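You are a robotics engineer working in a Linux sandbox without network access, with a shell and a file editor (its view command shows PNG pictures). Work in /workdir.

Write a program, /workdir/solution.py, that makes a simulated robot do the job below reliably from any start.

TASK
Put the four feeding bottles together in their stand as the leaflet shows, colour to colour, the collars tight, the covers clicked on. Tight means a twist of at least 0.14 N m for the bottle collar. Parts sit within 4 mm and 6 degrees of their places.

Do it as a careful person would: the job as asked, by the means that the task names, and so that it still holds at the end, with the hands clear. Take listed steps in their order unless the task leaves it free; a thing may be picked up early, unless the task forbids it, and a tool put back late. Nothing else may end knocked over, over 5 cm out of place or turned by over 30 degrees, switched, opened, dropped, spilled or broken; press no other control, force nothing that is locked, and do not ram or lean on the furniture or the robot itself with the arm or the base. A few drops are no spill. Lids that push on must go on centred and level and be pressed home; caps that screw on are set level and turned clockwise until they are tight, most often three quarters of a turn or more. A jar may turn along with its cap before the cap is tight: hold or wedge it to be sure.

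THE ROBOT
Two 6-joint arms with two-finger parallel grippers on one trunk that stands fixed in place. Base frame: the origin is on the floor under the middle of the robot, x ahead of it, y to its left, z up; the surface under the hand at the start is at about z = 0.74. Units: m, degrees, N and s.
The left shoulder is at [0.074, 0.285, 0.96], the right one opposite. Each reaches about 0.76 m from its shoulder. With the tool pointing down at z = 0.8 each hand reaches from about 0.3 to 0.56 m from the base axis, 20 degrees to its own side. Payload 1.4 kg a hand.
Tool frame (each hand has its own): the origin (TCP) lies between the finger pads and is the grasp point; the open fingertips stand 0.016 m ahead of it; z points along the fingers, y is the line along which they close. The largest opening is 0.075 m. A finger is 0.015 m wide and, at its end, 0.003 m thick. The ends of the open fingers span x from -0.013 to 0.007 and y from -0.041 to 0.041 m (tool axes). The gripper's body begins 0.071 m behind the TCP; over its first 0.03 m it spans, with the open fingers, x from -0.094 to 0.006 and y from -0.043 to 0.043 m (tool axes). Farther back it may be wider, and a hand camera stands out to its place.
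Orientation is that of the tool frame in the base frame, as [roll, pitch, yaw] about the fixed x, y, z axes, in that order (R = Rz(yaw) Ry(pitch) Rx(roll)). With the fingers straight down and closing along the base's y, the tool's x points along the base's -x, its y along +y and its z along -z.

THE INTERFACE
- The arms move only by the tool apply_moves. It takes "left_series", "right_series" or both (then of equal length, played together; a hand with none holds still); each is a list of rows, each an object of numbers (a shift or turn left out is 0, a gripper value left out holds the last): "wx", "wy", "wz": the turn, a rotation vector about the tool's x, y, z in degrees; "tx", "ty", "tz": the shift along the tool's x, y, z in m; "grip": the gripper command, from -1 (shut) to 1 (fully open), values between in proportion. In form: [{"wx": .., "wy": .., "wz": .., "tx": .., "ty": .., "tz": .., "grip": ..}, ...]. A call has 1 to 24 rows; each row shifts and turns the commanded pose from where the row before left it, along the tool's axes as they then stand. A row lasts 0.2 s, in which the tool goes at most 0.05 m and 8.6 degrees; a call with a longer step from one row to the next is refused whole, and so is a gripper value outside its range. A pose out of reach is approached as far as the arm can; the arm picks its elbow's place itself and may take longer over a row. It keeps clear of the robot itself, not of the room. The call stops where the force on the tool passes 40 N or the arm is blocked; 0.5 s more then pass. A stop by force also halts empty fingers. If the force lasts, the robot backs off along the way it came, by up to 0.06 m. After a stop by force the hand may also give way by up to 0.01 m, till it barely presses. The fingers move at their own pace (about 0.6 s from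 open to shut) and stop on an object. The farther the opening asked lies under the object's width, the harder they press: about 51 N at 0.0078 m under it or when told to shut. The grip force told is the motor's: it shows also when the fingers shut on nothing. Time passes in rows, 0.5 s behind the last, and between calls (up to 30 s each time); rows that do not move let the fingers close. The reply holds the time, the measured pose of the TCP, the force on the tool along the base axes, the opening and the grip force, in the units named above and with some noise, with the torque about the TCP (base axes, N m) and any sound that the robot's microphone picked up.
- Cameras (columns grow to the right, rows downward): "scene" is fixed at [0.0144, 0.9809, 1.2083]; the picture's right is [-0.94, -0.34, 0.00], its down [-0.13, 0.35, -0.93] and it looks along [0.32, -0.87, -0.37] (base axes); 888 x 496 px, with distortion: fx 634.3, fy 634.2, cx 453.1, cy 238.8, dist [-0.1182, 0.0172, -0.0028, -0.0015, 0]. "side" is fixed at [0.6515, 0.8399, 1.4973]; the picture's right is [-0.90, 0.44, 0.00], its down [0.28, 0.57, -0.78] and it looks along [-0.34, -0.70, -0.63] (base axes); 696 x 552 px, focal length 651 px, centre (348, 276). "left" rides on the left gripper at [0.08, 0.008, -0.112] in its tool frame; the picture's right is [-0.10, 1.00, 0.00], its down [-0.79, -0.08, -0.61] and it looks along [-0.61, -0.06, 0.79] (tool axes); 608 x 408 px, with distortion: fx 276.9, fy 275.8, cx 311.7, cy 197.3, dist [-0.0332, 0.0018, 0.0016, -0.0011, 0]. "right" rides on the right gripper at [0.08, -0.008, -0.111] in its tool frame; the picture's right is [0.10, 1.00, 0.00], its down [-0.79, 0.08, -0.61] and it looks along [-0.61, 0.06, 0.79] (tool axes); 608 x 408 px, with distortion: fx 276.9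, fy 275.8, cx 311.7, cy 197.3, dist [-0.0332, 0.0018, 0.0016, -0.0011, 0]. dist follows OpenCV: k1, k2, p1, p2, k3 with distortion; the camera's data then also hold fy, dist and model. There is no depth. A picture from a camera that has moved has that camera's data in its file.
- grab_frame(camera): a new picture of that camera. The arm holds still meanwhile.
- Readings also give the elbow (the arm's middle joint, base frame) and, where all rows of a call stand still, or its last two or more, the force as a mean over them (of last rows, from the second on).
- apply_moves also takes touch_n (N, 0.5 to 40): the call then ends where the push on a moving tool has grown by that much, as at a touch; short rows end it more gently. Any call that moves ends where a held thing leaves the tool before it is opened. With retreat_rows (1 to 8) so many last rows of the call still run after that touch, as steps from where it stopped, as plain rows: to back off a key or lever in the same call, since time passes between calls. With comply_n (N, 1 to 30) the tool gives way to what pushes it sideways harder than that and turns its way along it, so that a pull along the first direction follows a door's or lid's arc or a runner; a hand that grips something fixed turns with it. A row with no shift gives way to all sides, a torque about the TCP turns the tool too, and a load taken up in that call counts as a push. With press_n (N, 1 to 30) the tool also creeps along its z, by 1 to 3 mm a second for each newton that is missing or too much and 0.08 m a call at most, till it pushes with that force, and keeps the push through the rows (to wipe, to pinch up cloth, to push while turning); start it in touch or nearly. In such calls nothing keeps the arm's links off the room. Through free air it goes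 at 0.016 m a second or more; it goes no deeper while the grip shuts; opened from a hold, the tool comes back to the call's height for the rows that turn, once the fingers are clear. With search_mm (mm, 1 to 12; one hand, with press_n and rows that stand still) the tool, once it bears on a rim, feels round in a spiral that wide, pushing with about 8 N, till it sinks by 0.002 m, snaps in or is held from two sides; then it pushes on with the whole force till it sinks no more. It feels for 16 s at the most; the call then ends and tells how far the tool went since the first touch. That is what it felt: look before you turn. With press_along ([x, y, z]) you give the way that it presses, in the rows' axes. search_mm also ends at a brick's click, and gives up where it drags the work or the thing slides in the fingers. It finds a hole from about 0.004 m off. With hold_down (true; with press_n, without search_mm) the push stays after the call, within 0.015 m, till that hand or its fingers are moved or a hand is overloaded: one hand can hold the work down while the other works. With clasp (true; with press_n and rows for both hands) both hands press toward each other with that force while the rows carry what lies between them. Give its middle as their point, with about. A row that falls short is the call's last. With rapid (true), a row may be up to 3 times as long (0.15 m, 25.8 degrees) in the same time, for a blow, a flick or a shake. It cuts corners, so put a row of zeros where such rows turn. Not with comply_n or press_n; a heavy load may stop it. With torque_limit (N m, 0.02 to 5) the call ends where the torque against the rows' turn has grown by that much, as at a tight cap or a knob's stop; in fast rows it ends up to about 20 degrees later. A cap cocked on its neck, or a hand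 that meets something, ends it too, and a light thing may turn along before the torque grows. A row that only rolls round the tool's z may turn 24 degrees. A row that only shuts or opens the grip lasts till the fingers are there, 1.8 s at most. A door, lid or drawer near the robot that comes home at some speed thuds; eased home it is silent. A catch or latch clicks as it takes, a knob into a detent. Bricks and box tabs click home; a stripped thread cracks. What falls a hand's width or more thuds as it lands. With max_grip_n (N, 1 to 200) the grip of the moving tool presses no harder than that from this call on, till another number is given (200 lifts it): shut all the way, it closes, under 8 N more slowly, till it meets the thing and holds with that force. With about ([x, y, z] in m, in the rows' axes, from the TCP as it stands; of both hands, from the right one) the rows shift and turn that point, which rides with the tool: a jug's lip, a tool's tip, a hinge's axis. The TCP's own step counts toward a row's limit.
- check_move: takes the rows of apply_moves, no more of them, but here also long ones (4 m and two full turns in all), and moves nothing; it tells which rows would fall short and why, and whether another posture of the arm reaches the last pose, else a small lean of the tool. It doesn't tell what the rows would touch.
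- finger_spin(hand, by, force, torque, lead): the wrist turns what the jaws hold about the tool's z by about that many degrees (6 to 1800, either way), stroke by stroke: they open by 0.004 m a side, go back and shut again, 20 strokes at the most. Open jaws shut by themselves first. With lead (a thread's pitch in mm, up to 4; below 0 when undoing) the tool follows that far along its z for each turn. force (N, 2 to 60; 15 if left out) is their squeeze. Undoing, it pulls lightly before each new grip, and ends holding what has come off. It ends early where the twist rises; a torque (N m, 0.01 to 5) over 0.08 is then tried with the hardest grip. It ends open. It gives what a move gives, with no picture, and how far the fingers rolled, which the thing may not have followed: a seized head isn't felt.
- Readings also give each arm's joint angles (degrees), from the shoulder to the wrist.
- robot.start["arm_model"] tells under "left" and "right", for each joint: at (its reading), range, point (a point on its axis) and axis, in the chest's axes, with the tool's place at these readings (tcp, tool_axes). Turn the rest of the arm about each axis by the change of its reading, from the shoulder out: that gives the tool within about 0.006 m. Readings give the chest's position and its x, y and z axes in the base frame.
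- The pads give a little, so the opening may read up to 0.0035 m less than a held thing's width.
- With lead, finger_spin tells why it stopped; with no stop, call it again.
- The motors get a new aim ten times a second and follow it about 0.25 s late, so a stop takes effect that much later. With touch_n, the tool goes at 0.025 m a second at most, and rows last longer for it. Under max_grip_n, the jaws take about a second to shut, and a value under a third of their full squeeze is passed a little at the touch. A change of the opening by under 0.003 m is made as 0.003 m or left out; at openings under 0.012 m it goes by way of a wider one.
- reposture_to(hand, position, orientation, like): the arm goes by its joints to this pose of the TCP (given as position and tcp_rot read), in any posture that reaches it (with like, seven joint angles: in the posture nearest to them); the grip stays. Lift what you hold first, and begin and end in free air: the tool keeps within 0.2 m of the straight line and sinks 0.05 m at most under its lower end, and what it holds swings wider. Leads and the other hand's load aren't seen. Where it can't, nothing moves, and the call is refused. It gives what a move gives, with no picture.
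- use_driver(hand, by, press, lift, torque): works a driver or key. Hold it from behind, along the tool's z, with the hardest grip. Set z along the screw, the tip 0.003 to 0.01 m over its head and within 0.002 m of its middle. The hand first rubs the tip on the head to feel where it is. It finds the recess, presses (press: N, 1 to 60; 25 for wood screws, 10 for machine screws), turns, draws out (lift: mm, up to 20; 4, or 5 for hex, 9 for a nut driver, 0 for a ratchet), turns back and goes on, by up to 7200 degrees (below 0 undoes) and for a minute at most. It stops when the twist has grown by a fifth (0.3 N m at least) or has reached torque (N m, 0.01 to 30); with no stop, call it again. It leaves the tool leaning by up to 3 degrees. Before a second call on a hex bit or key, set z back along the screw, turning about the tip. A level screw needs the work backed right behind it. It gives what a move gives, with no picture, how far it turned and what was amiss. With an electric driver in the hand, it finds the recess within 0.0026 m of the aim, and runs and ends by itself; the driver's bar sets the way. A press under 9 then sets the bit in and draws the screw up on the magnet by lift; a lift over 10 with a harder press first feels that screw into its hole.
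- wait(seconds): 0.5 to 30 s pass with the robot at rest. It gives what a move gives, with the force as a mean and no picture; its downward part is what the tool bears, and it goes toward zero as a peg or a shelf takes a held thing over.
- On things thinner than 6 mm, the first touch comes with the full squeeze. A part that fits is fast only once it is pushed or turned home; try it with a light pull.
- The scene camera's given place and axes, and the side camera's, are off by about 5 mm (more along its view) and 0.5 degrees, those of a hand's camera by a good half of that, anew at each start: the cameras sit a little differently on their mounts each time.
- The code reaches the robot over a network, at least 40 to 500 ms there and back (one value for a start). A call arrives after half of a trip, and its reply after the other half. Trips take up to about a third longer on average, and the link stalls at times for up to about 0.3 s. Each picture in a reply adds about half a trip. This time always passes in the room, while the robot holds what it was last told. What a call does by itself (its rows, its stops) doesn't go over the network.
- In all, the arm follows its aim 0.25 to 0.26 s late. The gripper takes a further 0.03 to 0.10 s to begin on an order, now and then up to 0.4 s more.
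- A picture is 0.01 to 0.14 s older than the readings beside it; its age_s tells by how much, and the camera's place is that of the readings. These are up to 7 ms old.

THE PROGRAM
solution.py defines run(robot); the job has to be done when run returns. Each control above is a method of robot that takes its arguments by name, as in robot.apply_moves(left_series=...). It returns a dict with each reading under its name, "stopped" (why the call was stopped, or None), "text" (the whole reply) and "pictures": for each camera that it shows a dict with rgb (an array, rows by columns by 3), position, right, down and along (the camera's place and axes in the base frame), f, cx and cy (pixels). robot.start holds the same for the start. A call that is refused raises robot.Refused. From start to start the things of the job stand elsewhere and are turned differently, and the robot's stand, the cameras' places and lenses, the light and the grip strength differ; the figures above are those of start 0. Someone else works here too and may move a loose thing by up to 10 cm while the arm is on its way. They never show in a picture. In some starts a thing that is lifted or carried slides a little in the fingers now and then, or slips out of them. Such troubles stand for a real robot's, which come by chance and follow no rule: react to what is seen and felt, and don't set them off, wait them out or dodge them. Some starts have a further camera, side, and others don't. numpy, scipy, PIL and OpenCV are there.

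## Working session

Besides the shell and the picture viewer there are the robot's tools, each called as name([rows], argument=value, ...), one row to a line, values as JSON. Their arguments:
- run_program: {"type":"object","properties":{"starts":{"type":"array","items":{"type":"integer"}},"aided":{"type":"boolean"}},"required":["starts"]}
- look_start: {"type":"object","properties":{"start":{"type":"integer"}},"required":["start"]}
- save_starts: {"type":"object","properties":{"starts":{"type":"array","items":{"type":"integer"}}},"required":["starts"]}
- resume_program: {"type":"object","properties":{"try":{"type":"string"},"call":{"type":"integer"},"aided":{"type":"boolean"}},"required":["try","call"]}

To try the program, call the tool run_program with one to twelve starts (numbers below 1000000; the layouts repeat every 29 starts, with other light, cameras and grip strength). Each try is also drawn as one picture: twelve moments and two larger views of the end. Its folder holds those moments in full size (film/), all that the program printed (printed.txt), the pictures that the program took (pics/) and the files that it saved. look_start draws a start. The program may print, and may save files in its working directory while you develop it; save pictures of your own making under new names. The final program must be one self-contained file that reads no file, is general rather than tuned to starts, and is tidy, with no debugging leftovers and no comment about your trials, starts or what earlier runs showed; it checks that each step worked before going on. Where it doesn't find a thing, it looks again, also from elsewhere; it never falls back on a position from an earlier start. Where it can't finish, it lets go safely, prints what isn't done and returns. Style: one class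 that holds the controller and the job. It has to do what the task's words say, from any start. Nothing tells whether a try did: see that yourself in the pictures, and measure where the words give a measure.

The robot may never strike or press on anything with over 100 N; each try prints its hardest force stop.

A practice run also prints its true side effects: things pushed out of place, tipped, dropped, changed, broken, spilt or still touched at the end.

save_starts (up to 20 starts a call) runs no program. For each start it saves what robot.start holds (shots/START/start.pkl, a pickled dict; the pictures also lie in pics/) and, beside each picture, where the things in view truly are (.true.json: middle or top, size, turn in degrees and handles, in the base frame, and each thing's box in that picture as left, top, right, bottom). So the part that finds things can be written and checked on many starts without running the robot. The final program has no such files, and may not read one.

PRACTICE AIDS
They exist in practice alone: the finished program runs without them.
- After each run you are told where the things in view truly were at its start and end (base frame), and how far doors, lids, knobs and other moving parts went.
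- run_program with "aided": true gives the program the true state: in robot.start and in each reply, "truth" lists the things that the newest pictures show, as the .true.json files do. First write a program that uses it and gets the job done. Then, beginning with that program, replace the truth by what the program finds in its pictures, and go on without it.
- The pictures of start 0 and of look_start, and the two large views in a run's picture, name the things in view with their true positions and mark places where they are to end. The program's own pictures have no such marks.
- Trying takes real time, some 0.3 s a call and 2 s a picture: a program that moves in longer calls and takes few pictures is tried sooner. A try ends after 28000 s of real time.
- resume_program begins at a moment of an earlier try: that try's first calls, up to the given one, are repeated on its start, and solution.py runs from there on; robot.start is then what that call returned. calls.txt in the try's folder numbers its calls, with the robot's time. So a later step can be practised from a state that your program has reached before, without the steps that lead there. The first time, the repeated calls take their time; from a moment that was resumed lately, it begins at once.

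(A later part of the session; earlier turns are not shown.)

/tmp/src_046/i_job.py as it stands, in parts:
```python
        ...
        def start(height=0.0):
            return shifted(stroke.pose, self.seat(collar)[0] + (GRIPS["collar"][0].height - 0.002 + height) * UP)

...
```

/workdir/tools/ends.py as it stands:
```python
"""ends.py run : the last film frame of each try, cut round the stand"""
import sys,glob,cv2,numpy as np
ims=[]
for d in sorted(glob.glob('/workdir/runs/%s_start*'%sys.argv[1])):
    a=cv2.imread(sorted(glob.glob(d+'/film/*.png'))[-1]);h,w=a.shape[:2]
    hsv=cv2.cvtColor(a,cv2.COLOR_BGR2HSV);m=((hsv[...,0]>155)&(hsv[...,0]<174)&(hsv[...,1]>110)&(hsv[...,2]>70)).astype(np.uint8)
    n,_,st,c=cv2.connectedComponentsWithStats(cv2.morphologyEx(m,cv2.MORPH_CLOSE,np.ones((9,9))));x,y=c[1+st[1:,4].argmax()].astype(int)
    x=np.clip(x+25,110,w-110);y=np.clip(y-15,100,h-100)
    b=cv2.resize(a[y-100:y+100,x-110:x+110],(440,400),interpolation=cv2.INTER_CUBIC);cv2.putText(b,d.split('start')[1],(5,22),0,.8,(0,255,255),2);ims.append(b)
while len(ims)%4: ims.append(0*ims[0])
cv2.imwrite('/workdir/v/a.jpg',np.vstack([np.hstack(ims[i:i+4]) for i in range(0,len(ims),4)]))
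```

```bash
cd /workdir; python3 tools/ends.py 046; cat tools/near.py; grep -n -i "left the tool\|thud\|crack" runs/046_start*/calls.txt | cut -c1-260; head -5 runs/046_start130/calls.txt | cut -c1-300
```

```text
"""near.py run start:call:before:after ... : the program's pictures round these calls"""
import sys,glob,cv2,numpy as np
rows=[];W=int(sys.argv[2]) ;H=W*408//608
for a in sys.argv[3:]:
    s,c,b,n=map(int,a.split(':'));d='/workdir/runs/%s_start%d'%(sys.argv[1],s)
    calls=[int(l.split()[0]) for l in open(d+'/calls.txt') if 'grab_frame' in l]
    f=sorted([p for p in glob.glob(d+'/pics/*.png') if '/000_' not in p],key=lambda n:int(n.split('/')[-1].split('_')[0]));assert len(f)==len(calls)
    i=np.searchsorted(calls,c)
    for k in range(i-b,i+n):
        im=cv2.resize(cv2.imread(f[k]),(W,H),interpolation=cv2.INTER_AREA);cv2.putText(im,'%d #%d'%(s,calls[k]),(5,18),0,.6,(0,255,255),2);rows.append(im)
N=1824//W
while len(rows)%N: rows.append(0*rows[0])
cv2.imwrite('/workdir/v/a.jpg',np.vstack([np.hstack(rows[i:i+N]) for i in range(0,len(rows),N)]))
1 3.2 s apply_moves
2 6.2 s apply_moves
3 6.5 s grab_frame
4 9.2 s apply_moves
5 9.6 s grab_frame
```

View /workdir/v/a.jpg

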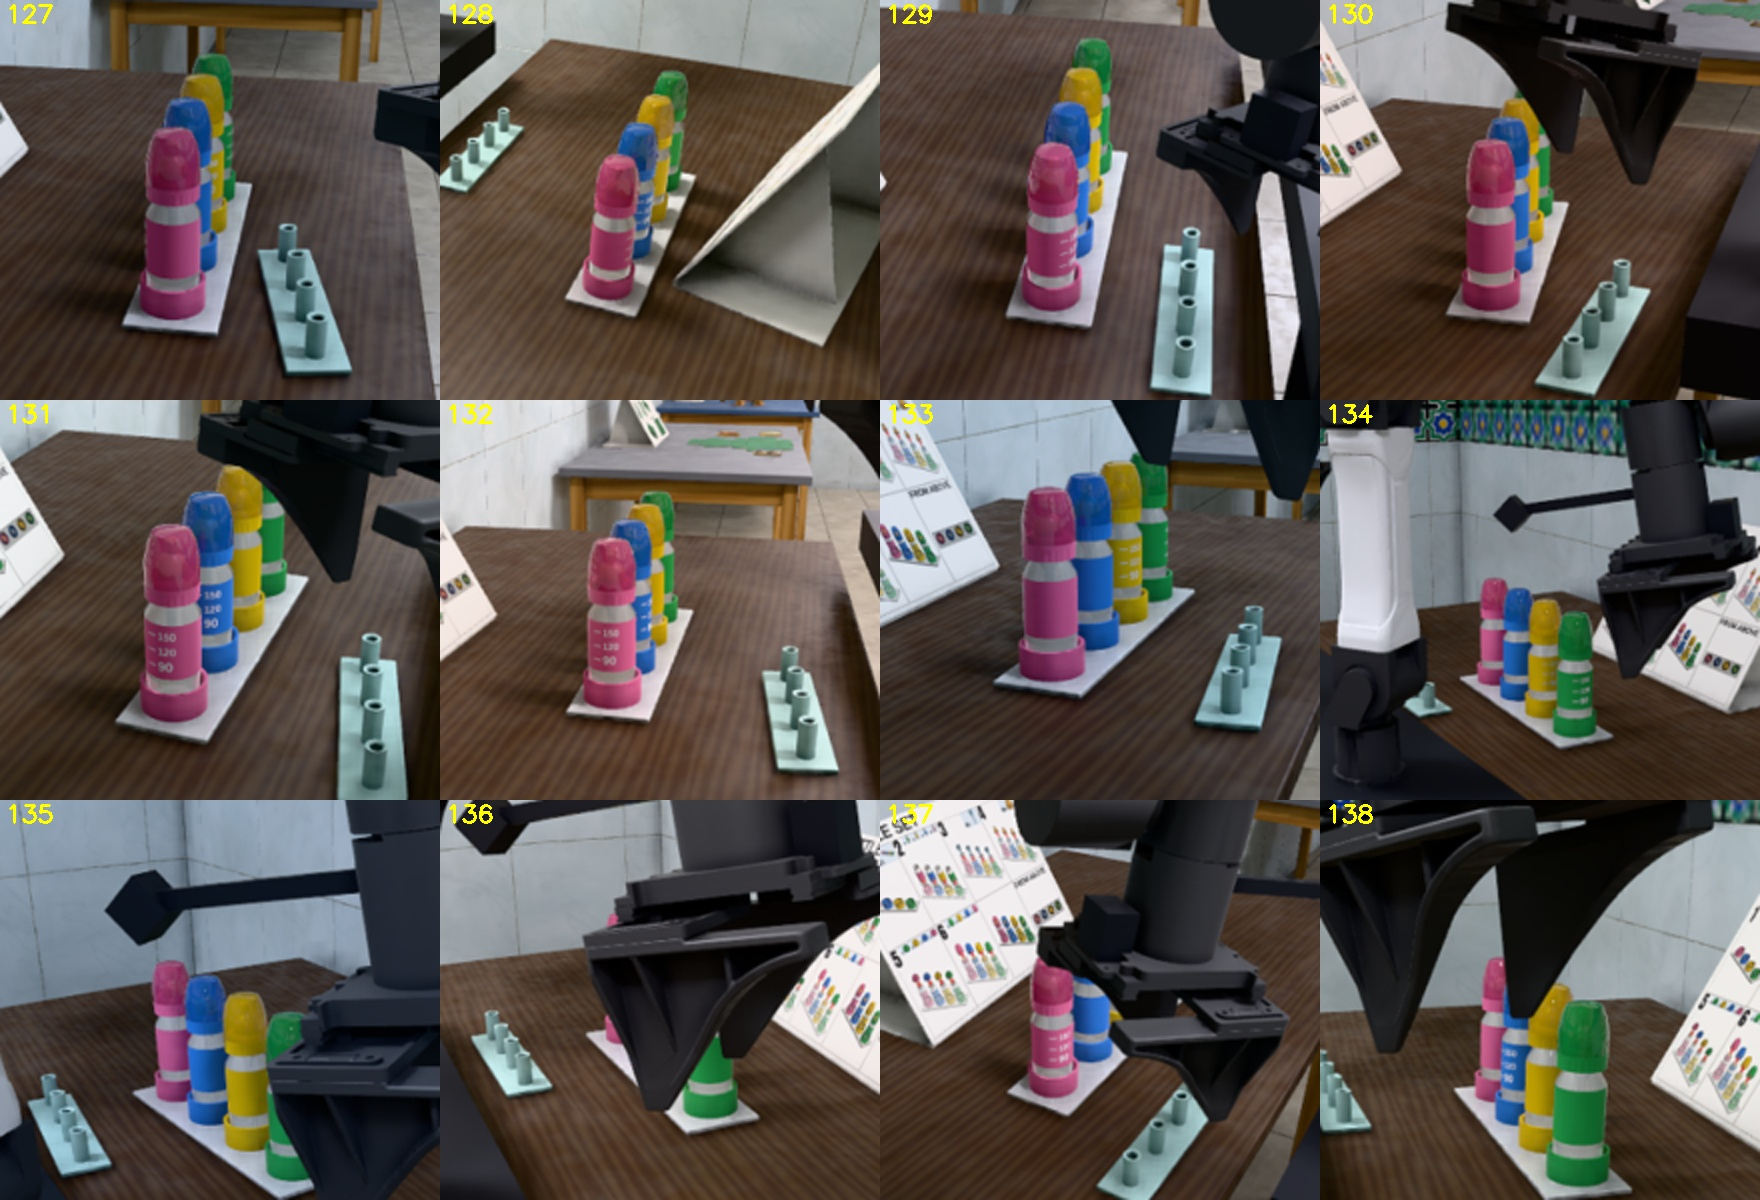

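```bash
cd /workdir; cat > tools/last.py <<'E'
"""last.py run start... : the program's last pictures"""
import sys,glob,cv2,numpy as np
rows=[];W=456;H=W*408//608
for s in sys.argv[2:]:
    d='/workdir/runs/%s_start%s'%(sys.argv[1],s)
    f=sorted([p for p in glob.glob(d+'/pics/*.png') if '/000_' not in p],key=lambda n:int(n.split('/')[-1].split('_')[0]))
    r=[]
    for k in (-8,-3,-2,-1):
        im=cv2.resize(cv2.imread(f[k]),(W,H),interpolation=cv2.INTER_AREA);cv2.putText(im,'%s %d'%(s,k),(5,18),0,.6,(0,255,255),2);r.append(im)
    rows.append(np.hstack(r))
cv2.imwrite('/workdir/v/b.jpg',np.vstack(rows))
E
python3 tools/last.py 046 130 131 133 136 137 138; cat runs/046_start130/printed.txt; ls runs/046_start130 runs/046_start130/film
```

```text
The bottle for the pink ring: the left arm was stopped: stopped in row 18 (left hand): the held thing left the tool; the commanded pose is now the measured one.
The bottle for the pink ring: the bottle does not sit in its place.
The vent for the yellow ring: the left arm has not arrived.
All four bottles are put together.
runs/046_start130:
calls.txt
film
film.png
pics
printed.txt
solution.py

runs/046_start130/film:
00_0s.png
01_49s.png
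02_87s.png
03_188s.png
04_266s.png
05_428s.png
06_593s.png
07_858s.png
08_1003s.png
09_1238s.png
10_1450s.png
11_1765s.png
```

View /workdir/v/b.jpg

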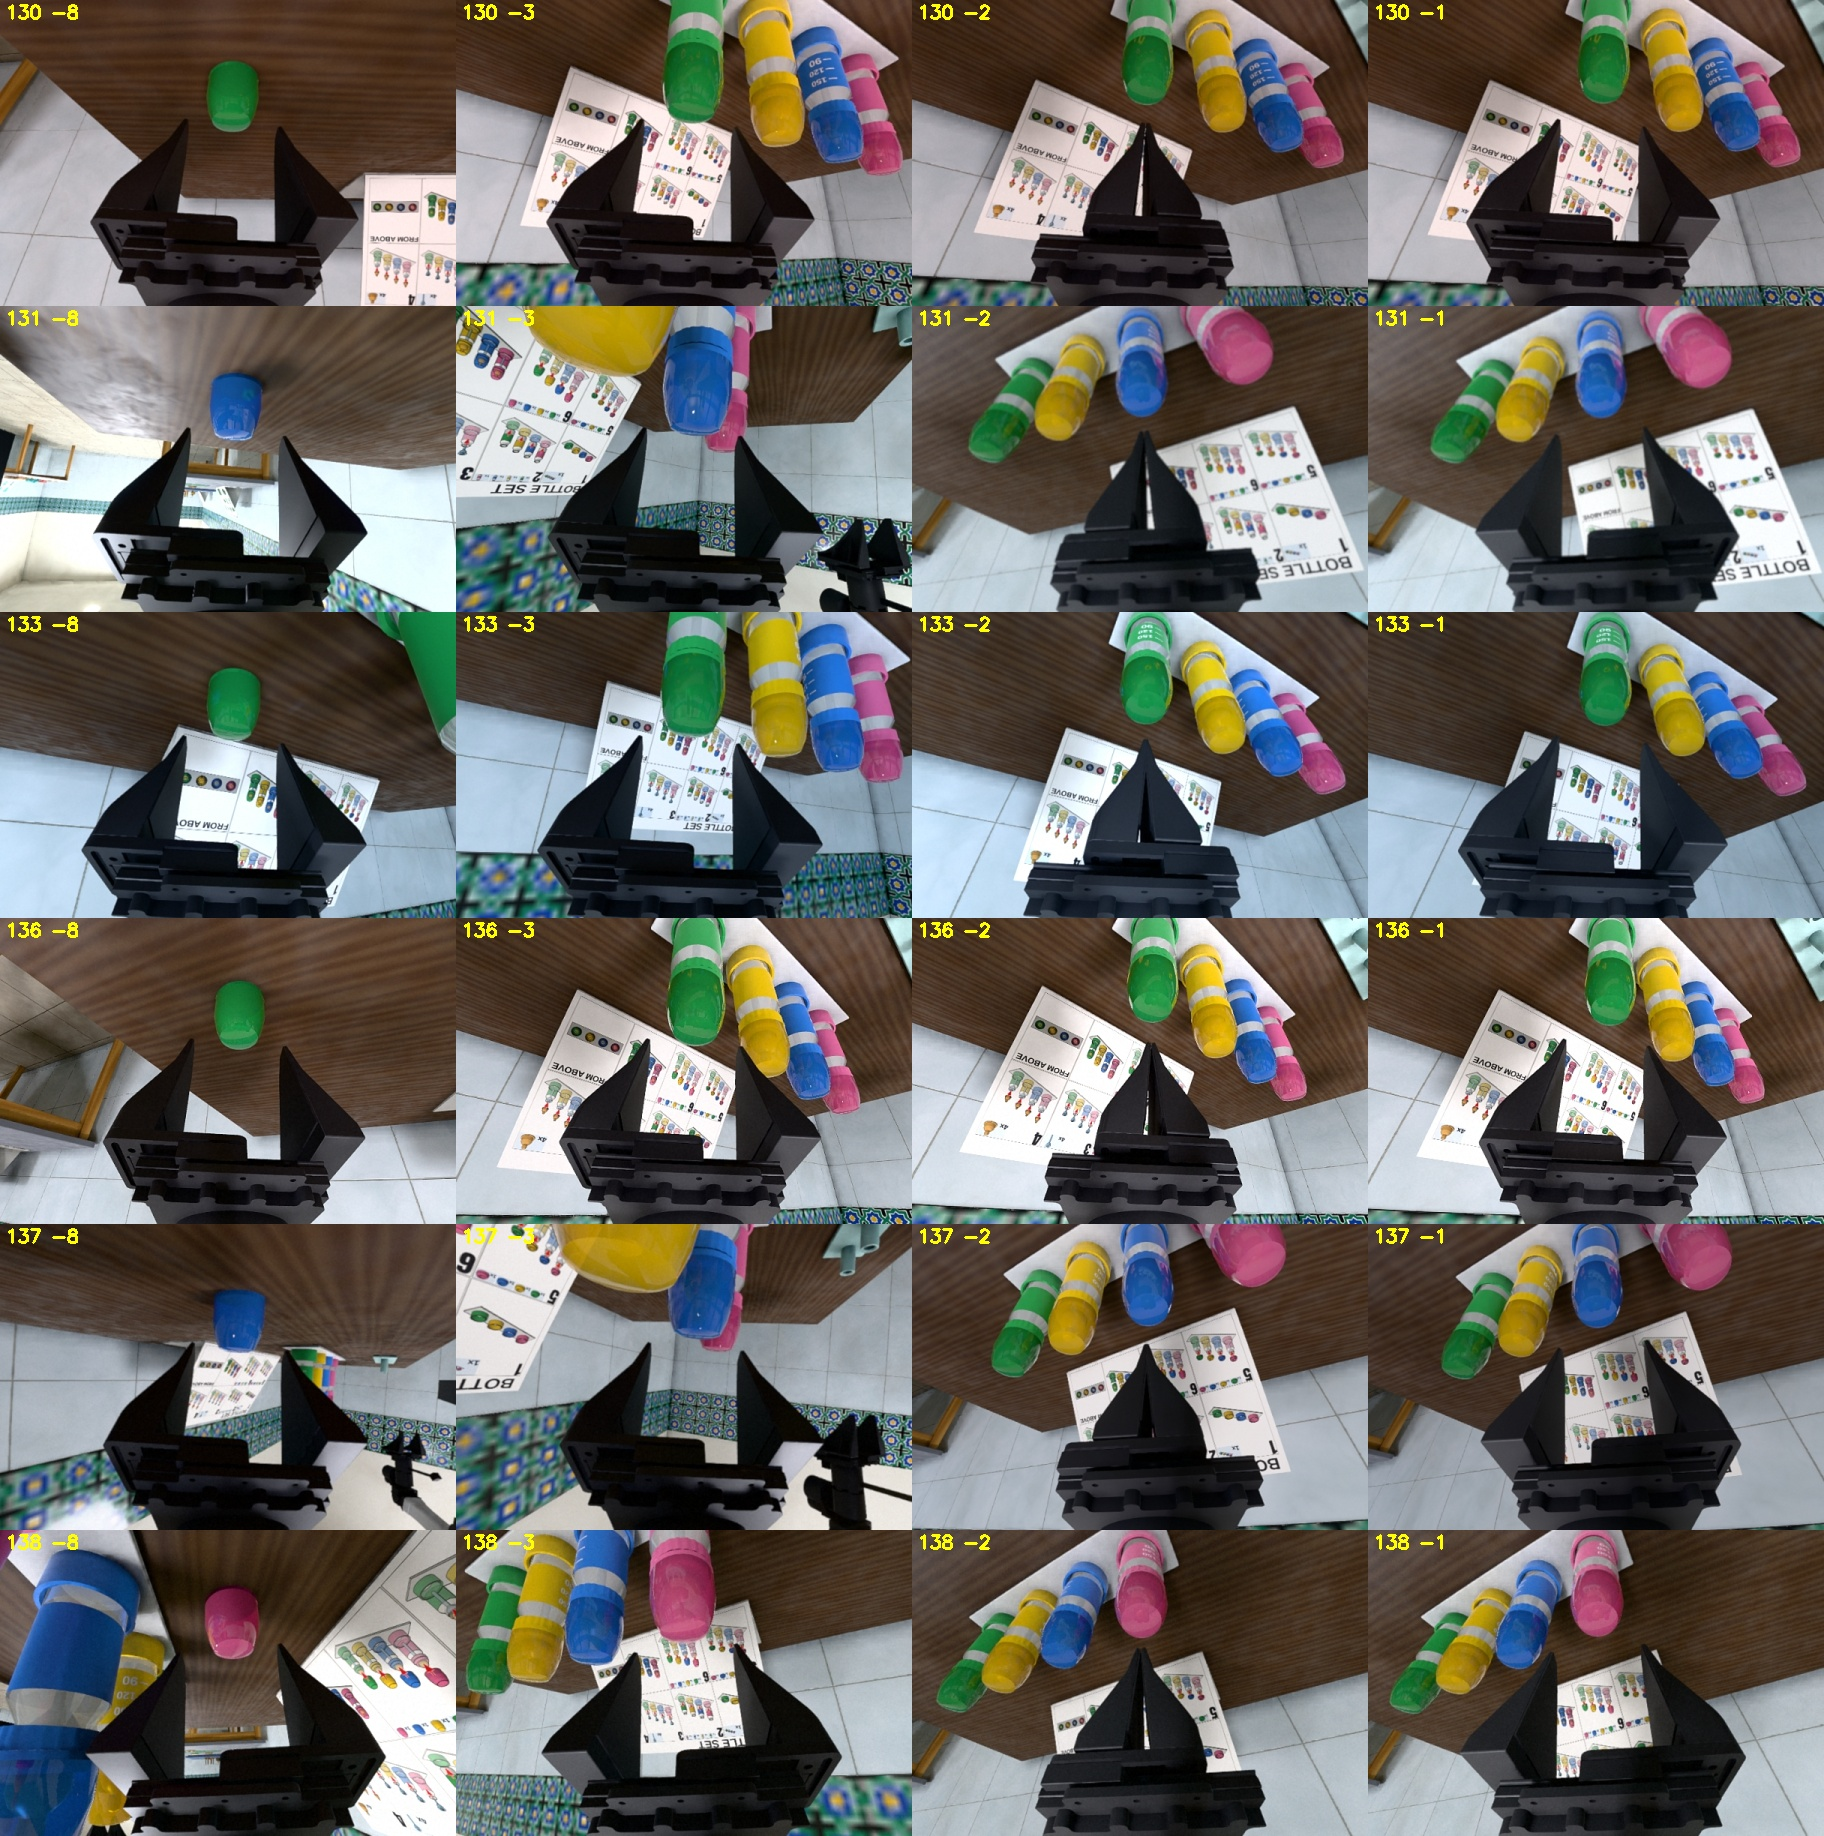

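```bash
cd /workdir; for s in 127 128 130 131 132 133 136 137; do echo $s $(grep wait runs/046_start$s/calls.txt | awk '{print $1}' | tr '\n' ' '); done; c=$(grep wait runs/046_start130/calls.txt | head -1 | awk '{print $1}'); python3 tools/near.py 046 456 130:$c:3:13
```

```text
127 429 430
128 647 649 974 975
130 64 67 76 78 213 237
131 423 424
132 282 284 292 294 307 309 321 323
133 250 272
136 786 787
137 978 980
```

View /workdir/v/a.jpg

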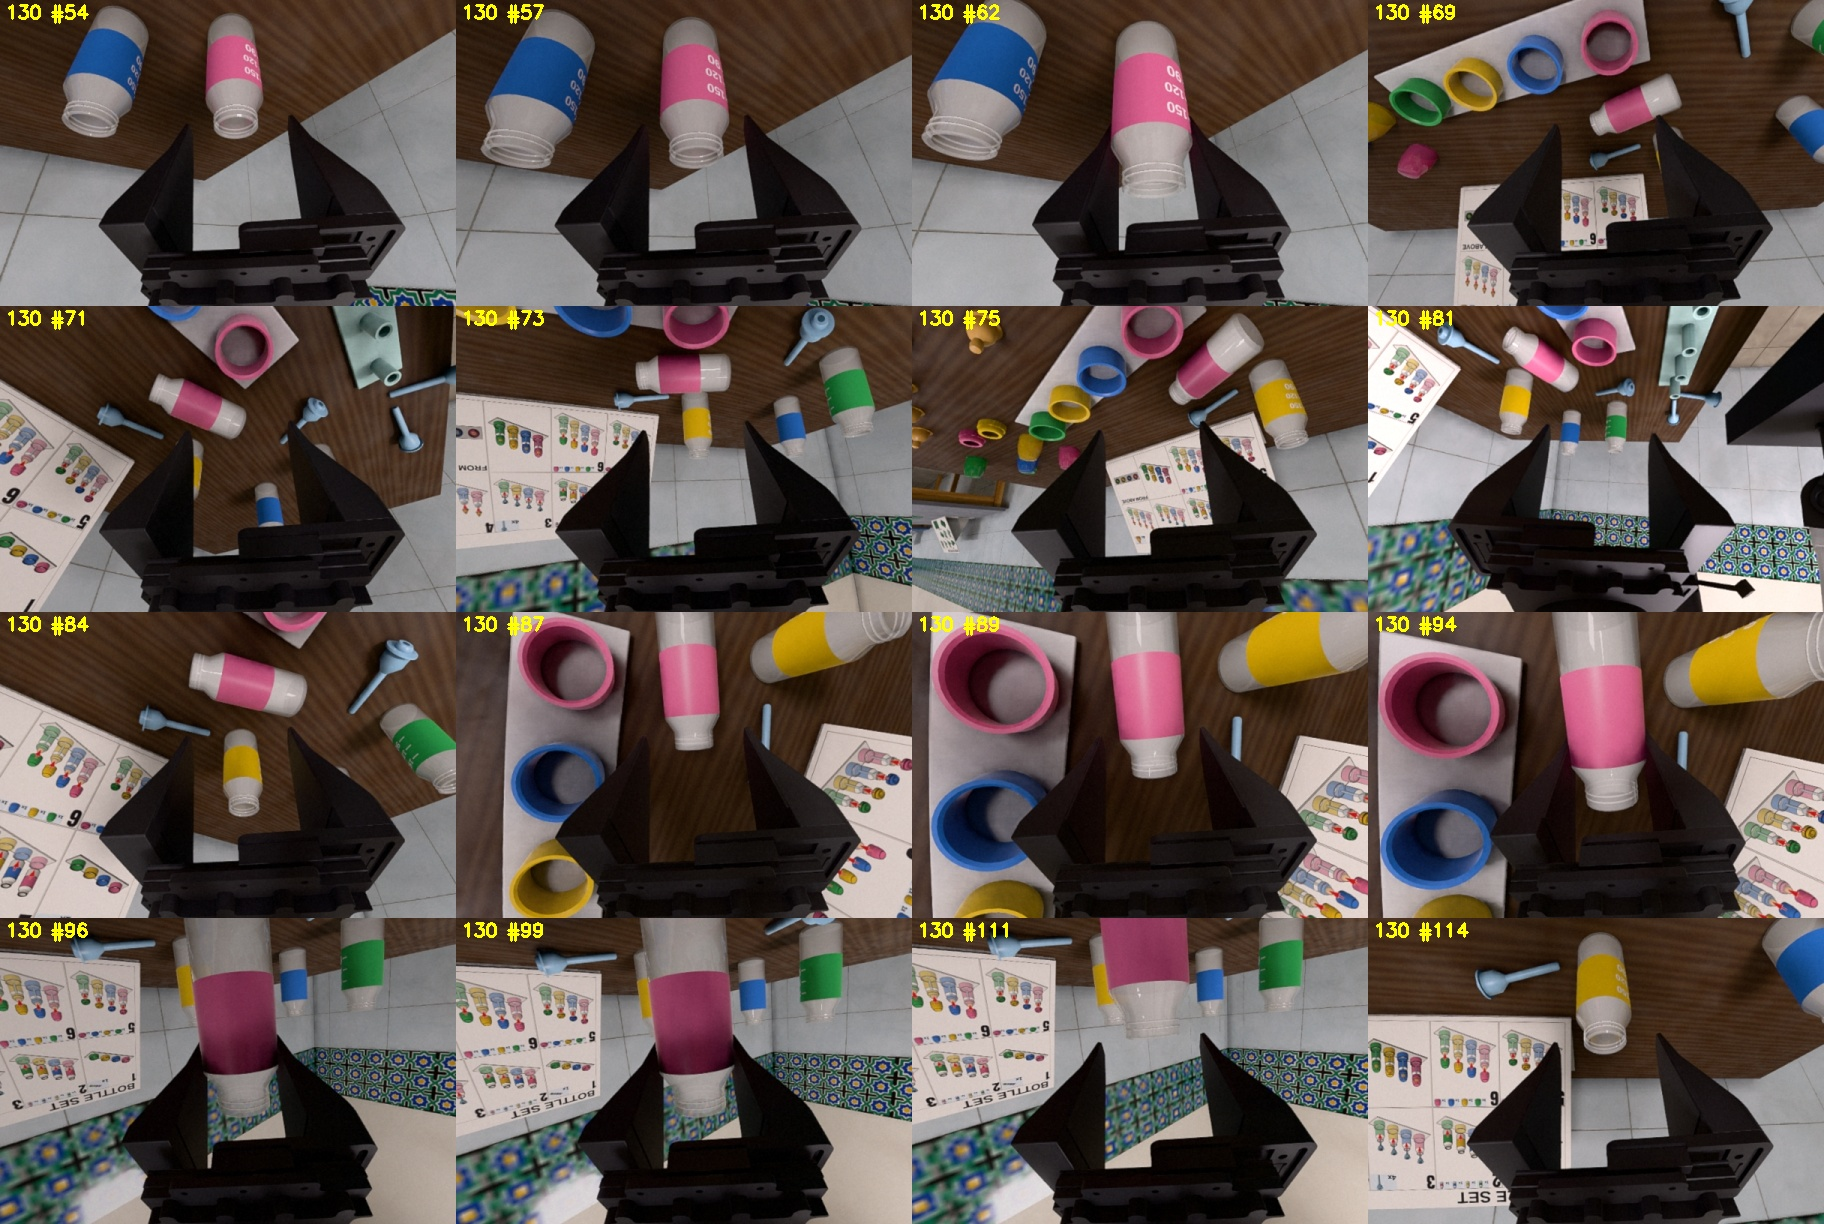

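```bash
cd /workdir; python3 tools/near.py 046 304 131:423:4:2 132:282:2:4 132:321:3:3 130:213:3:3 133:250:3:3 128:647:3:3 128:974:3:3
```

```text
(no output)
```

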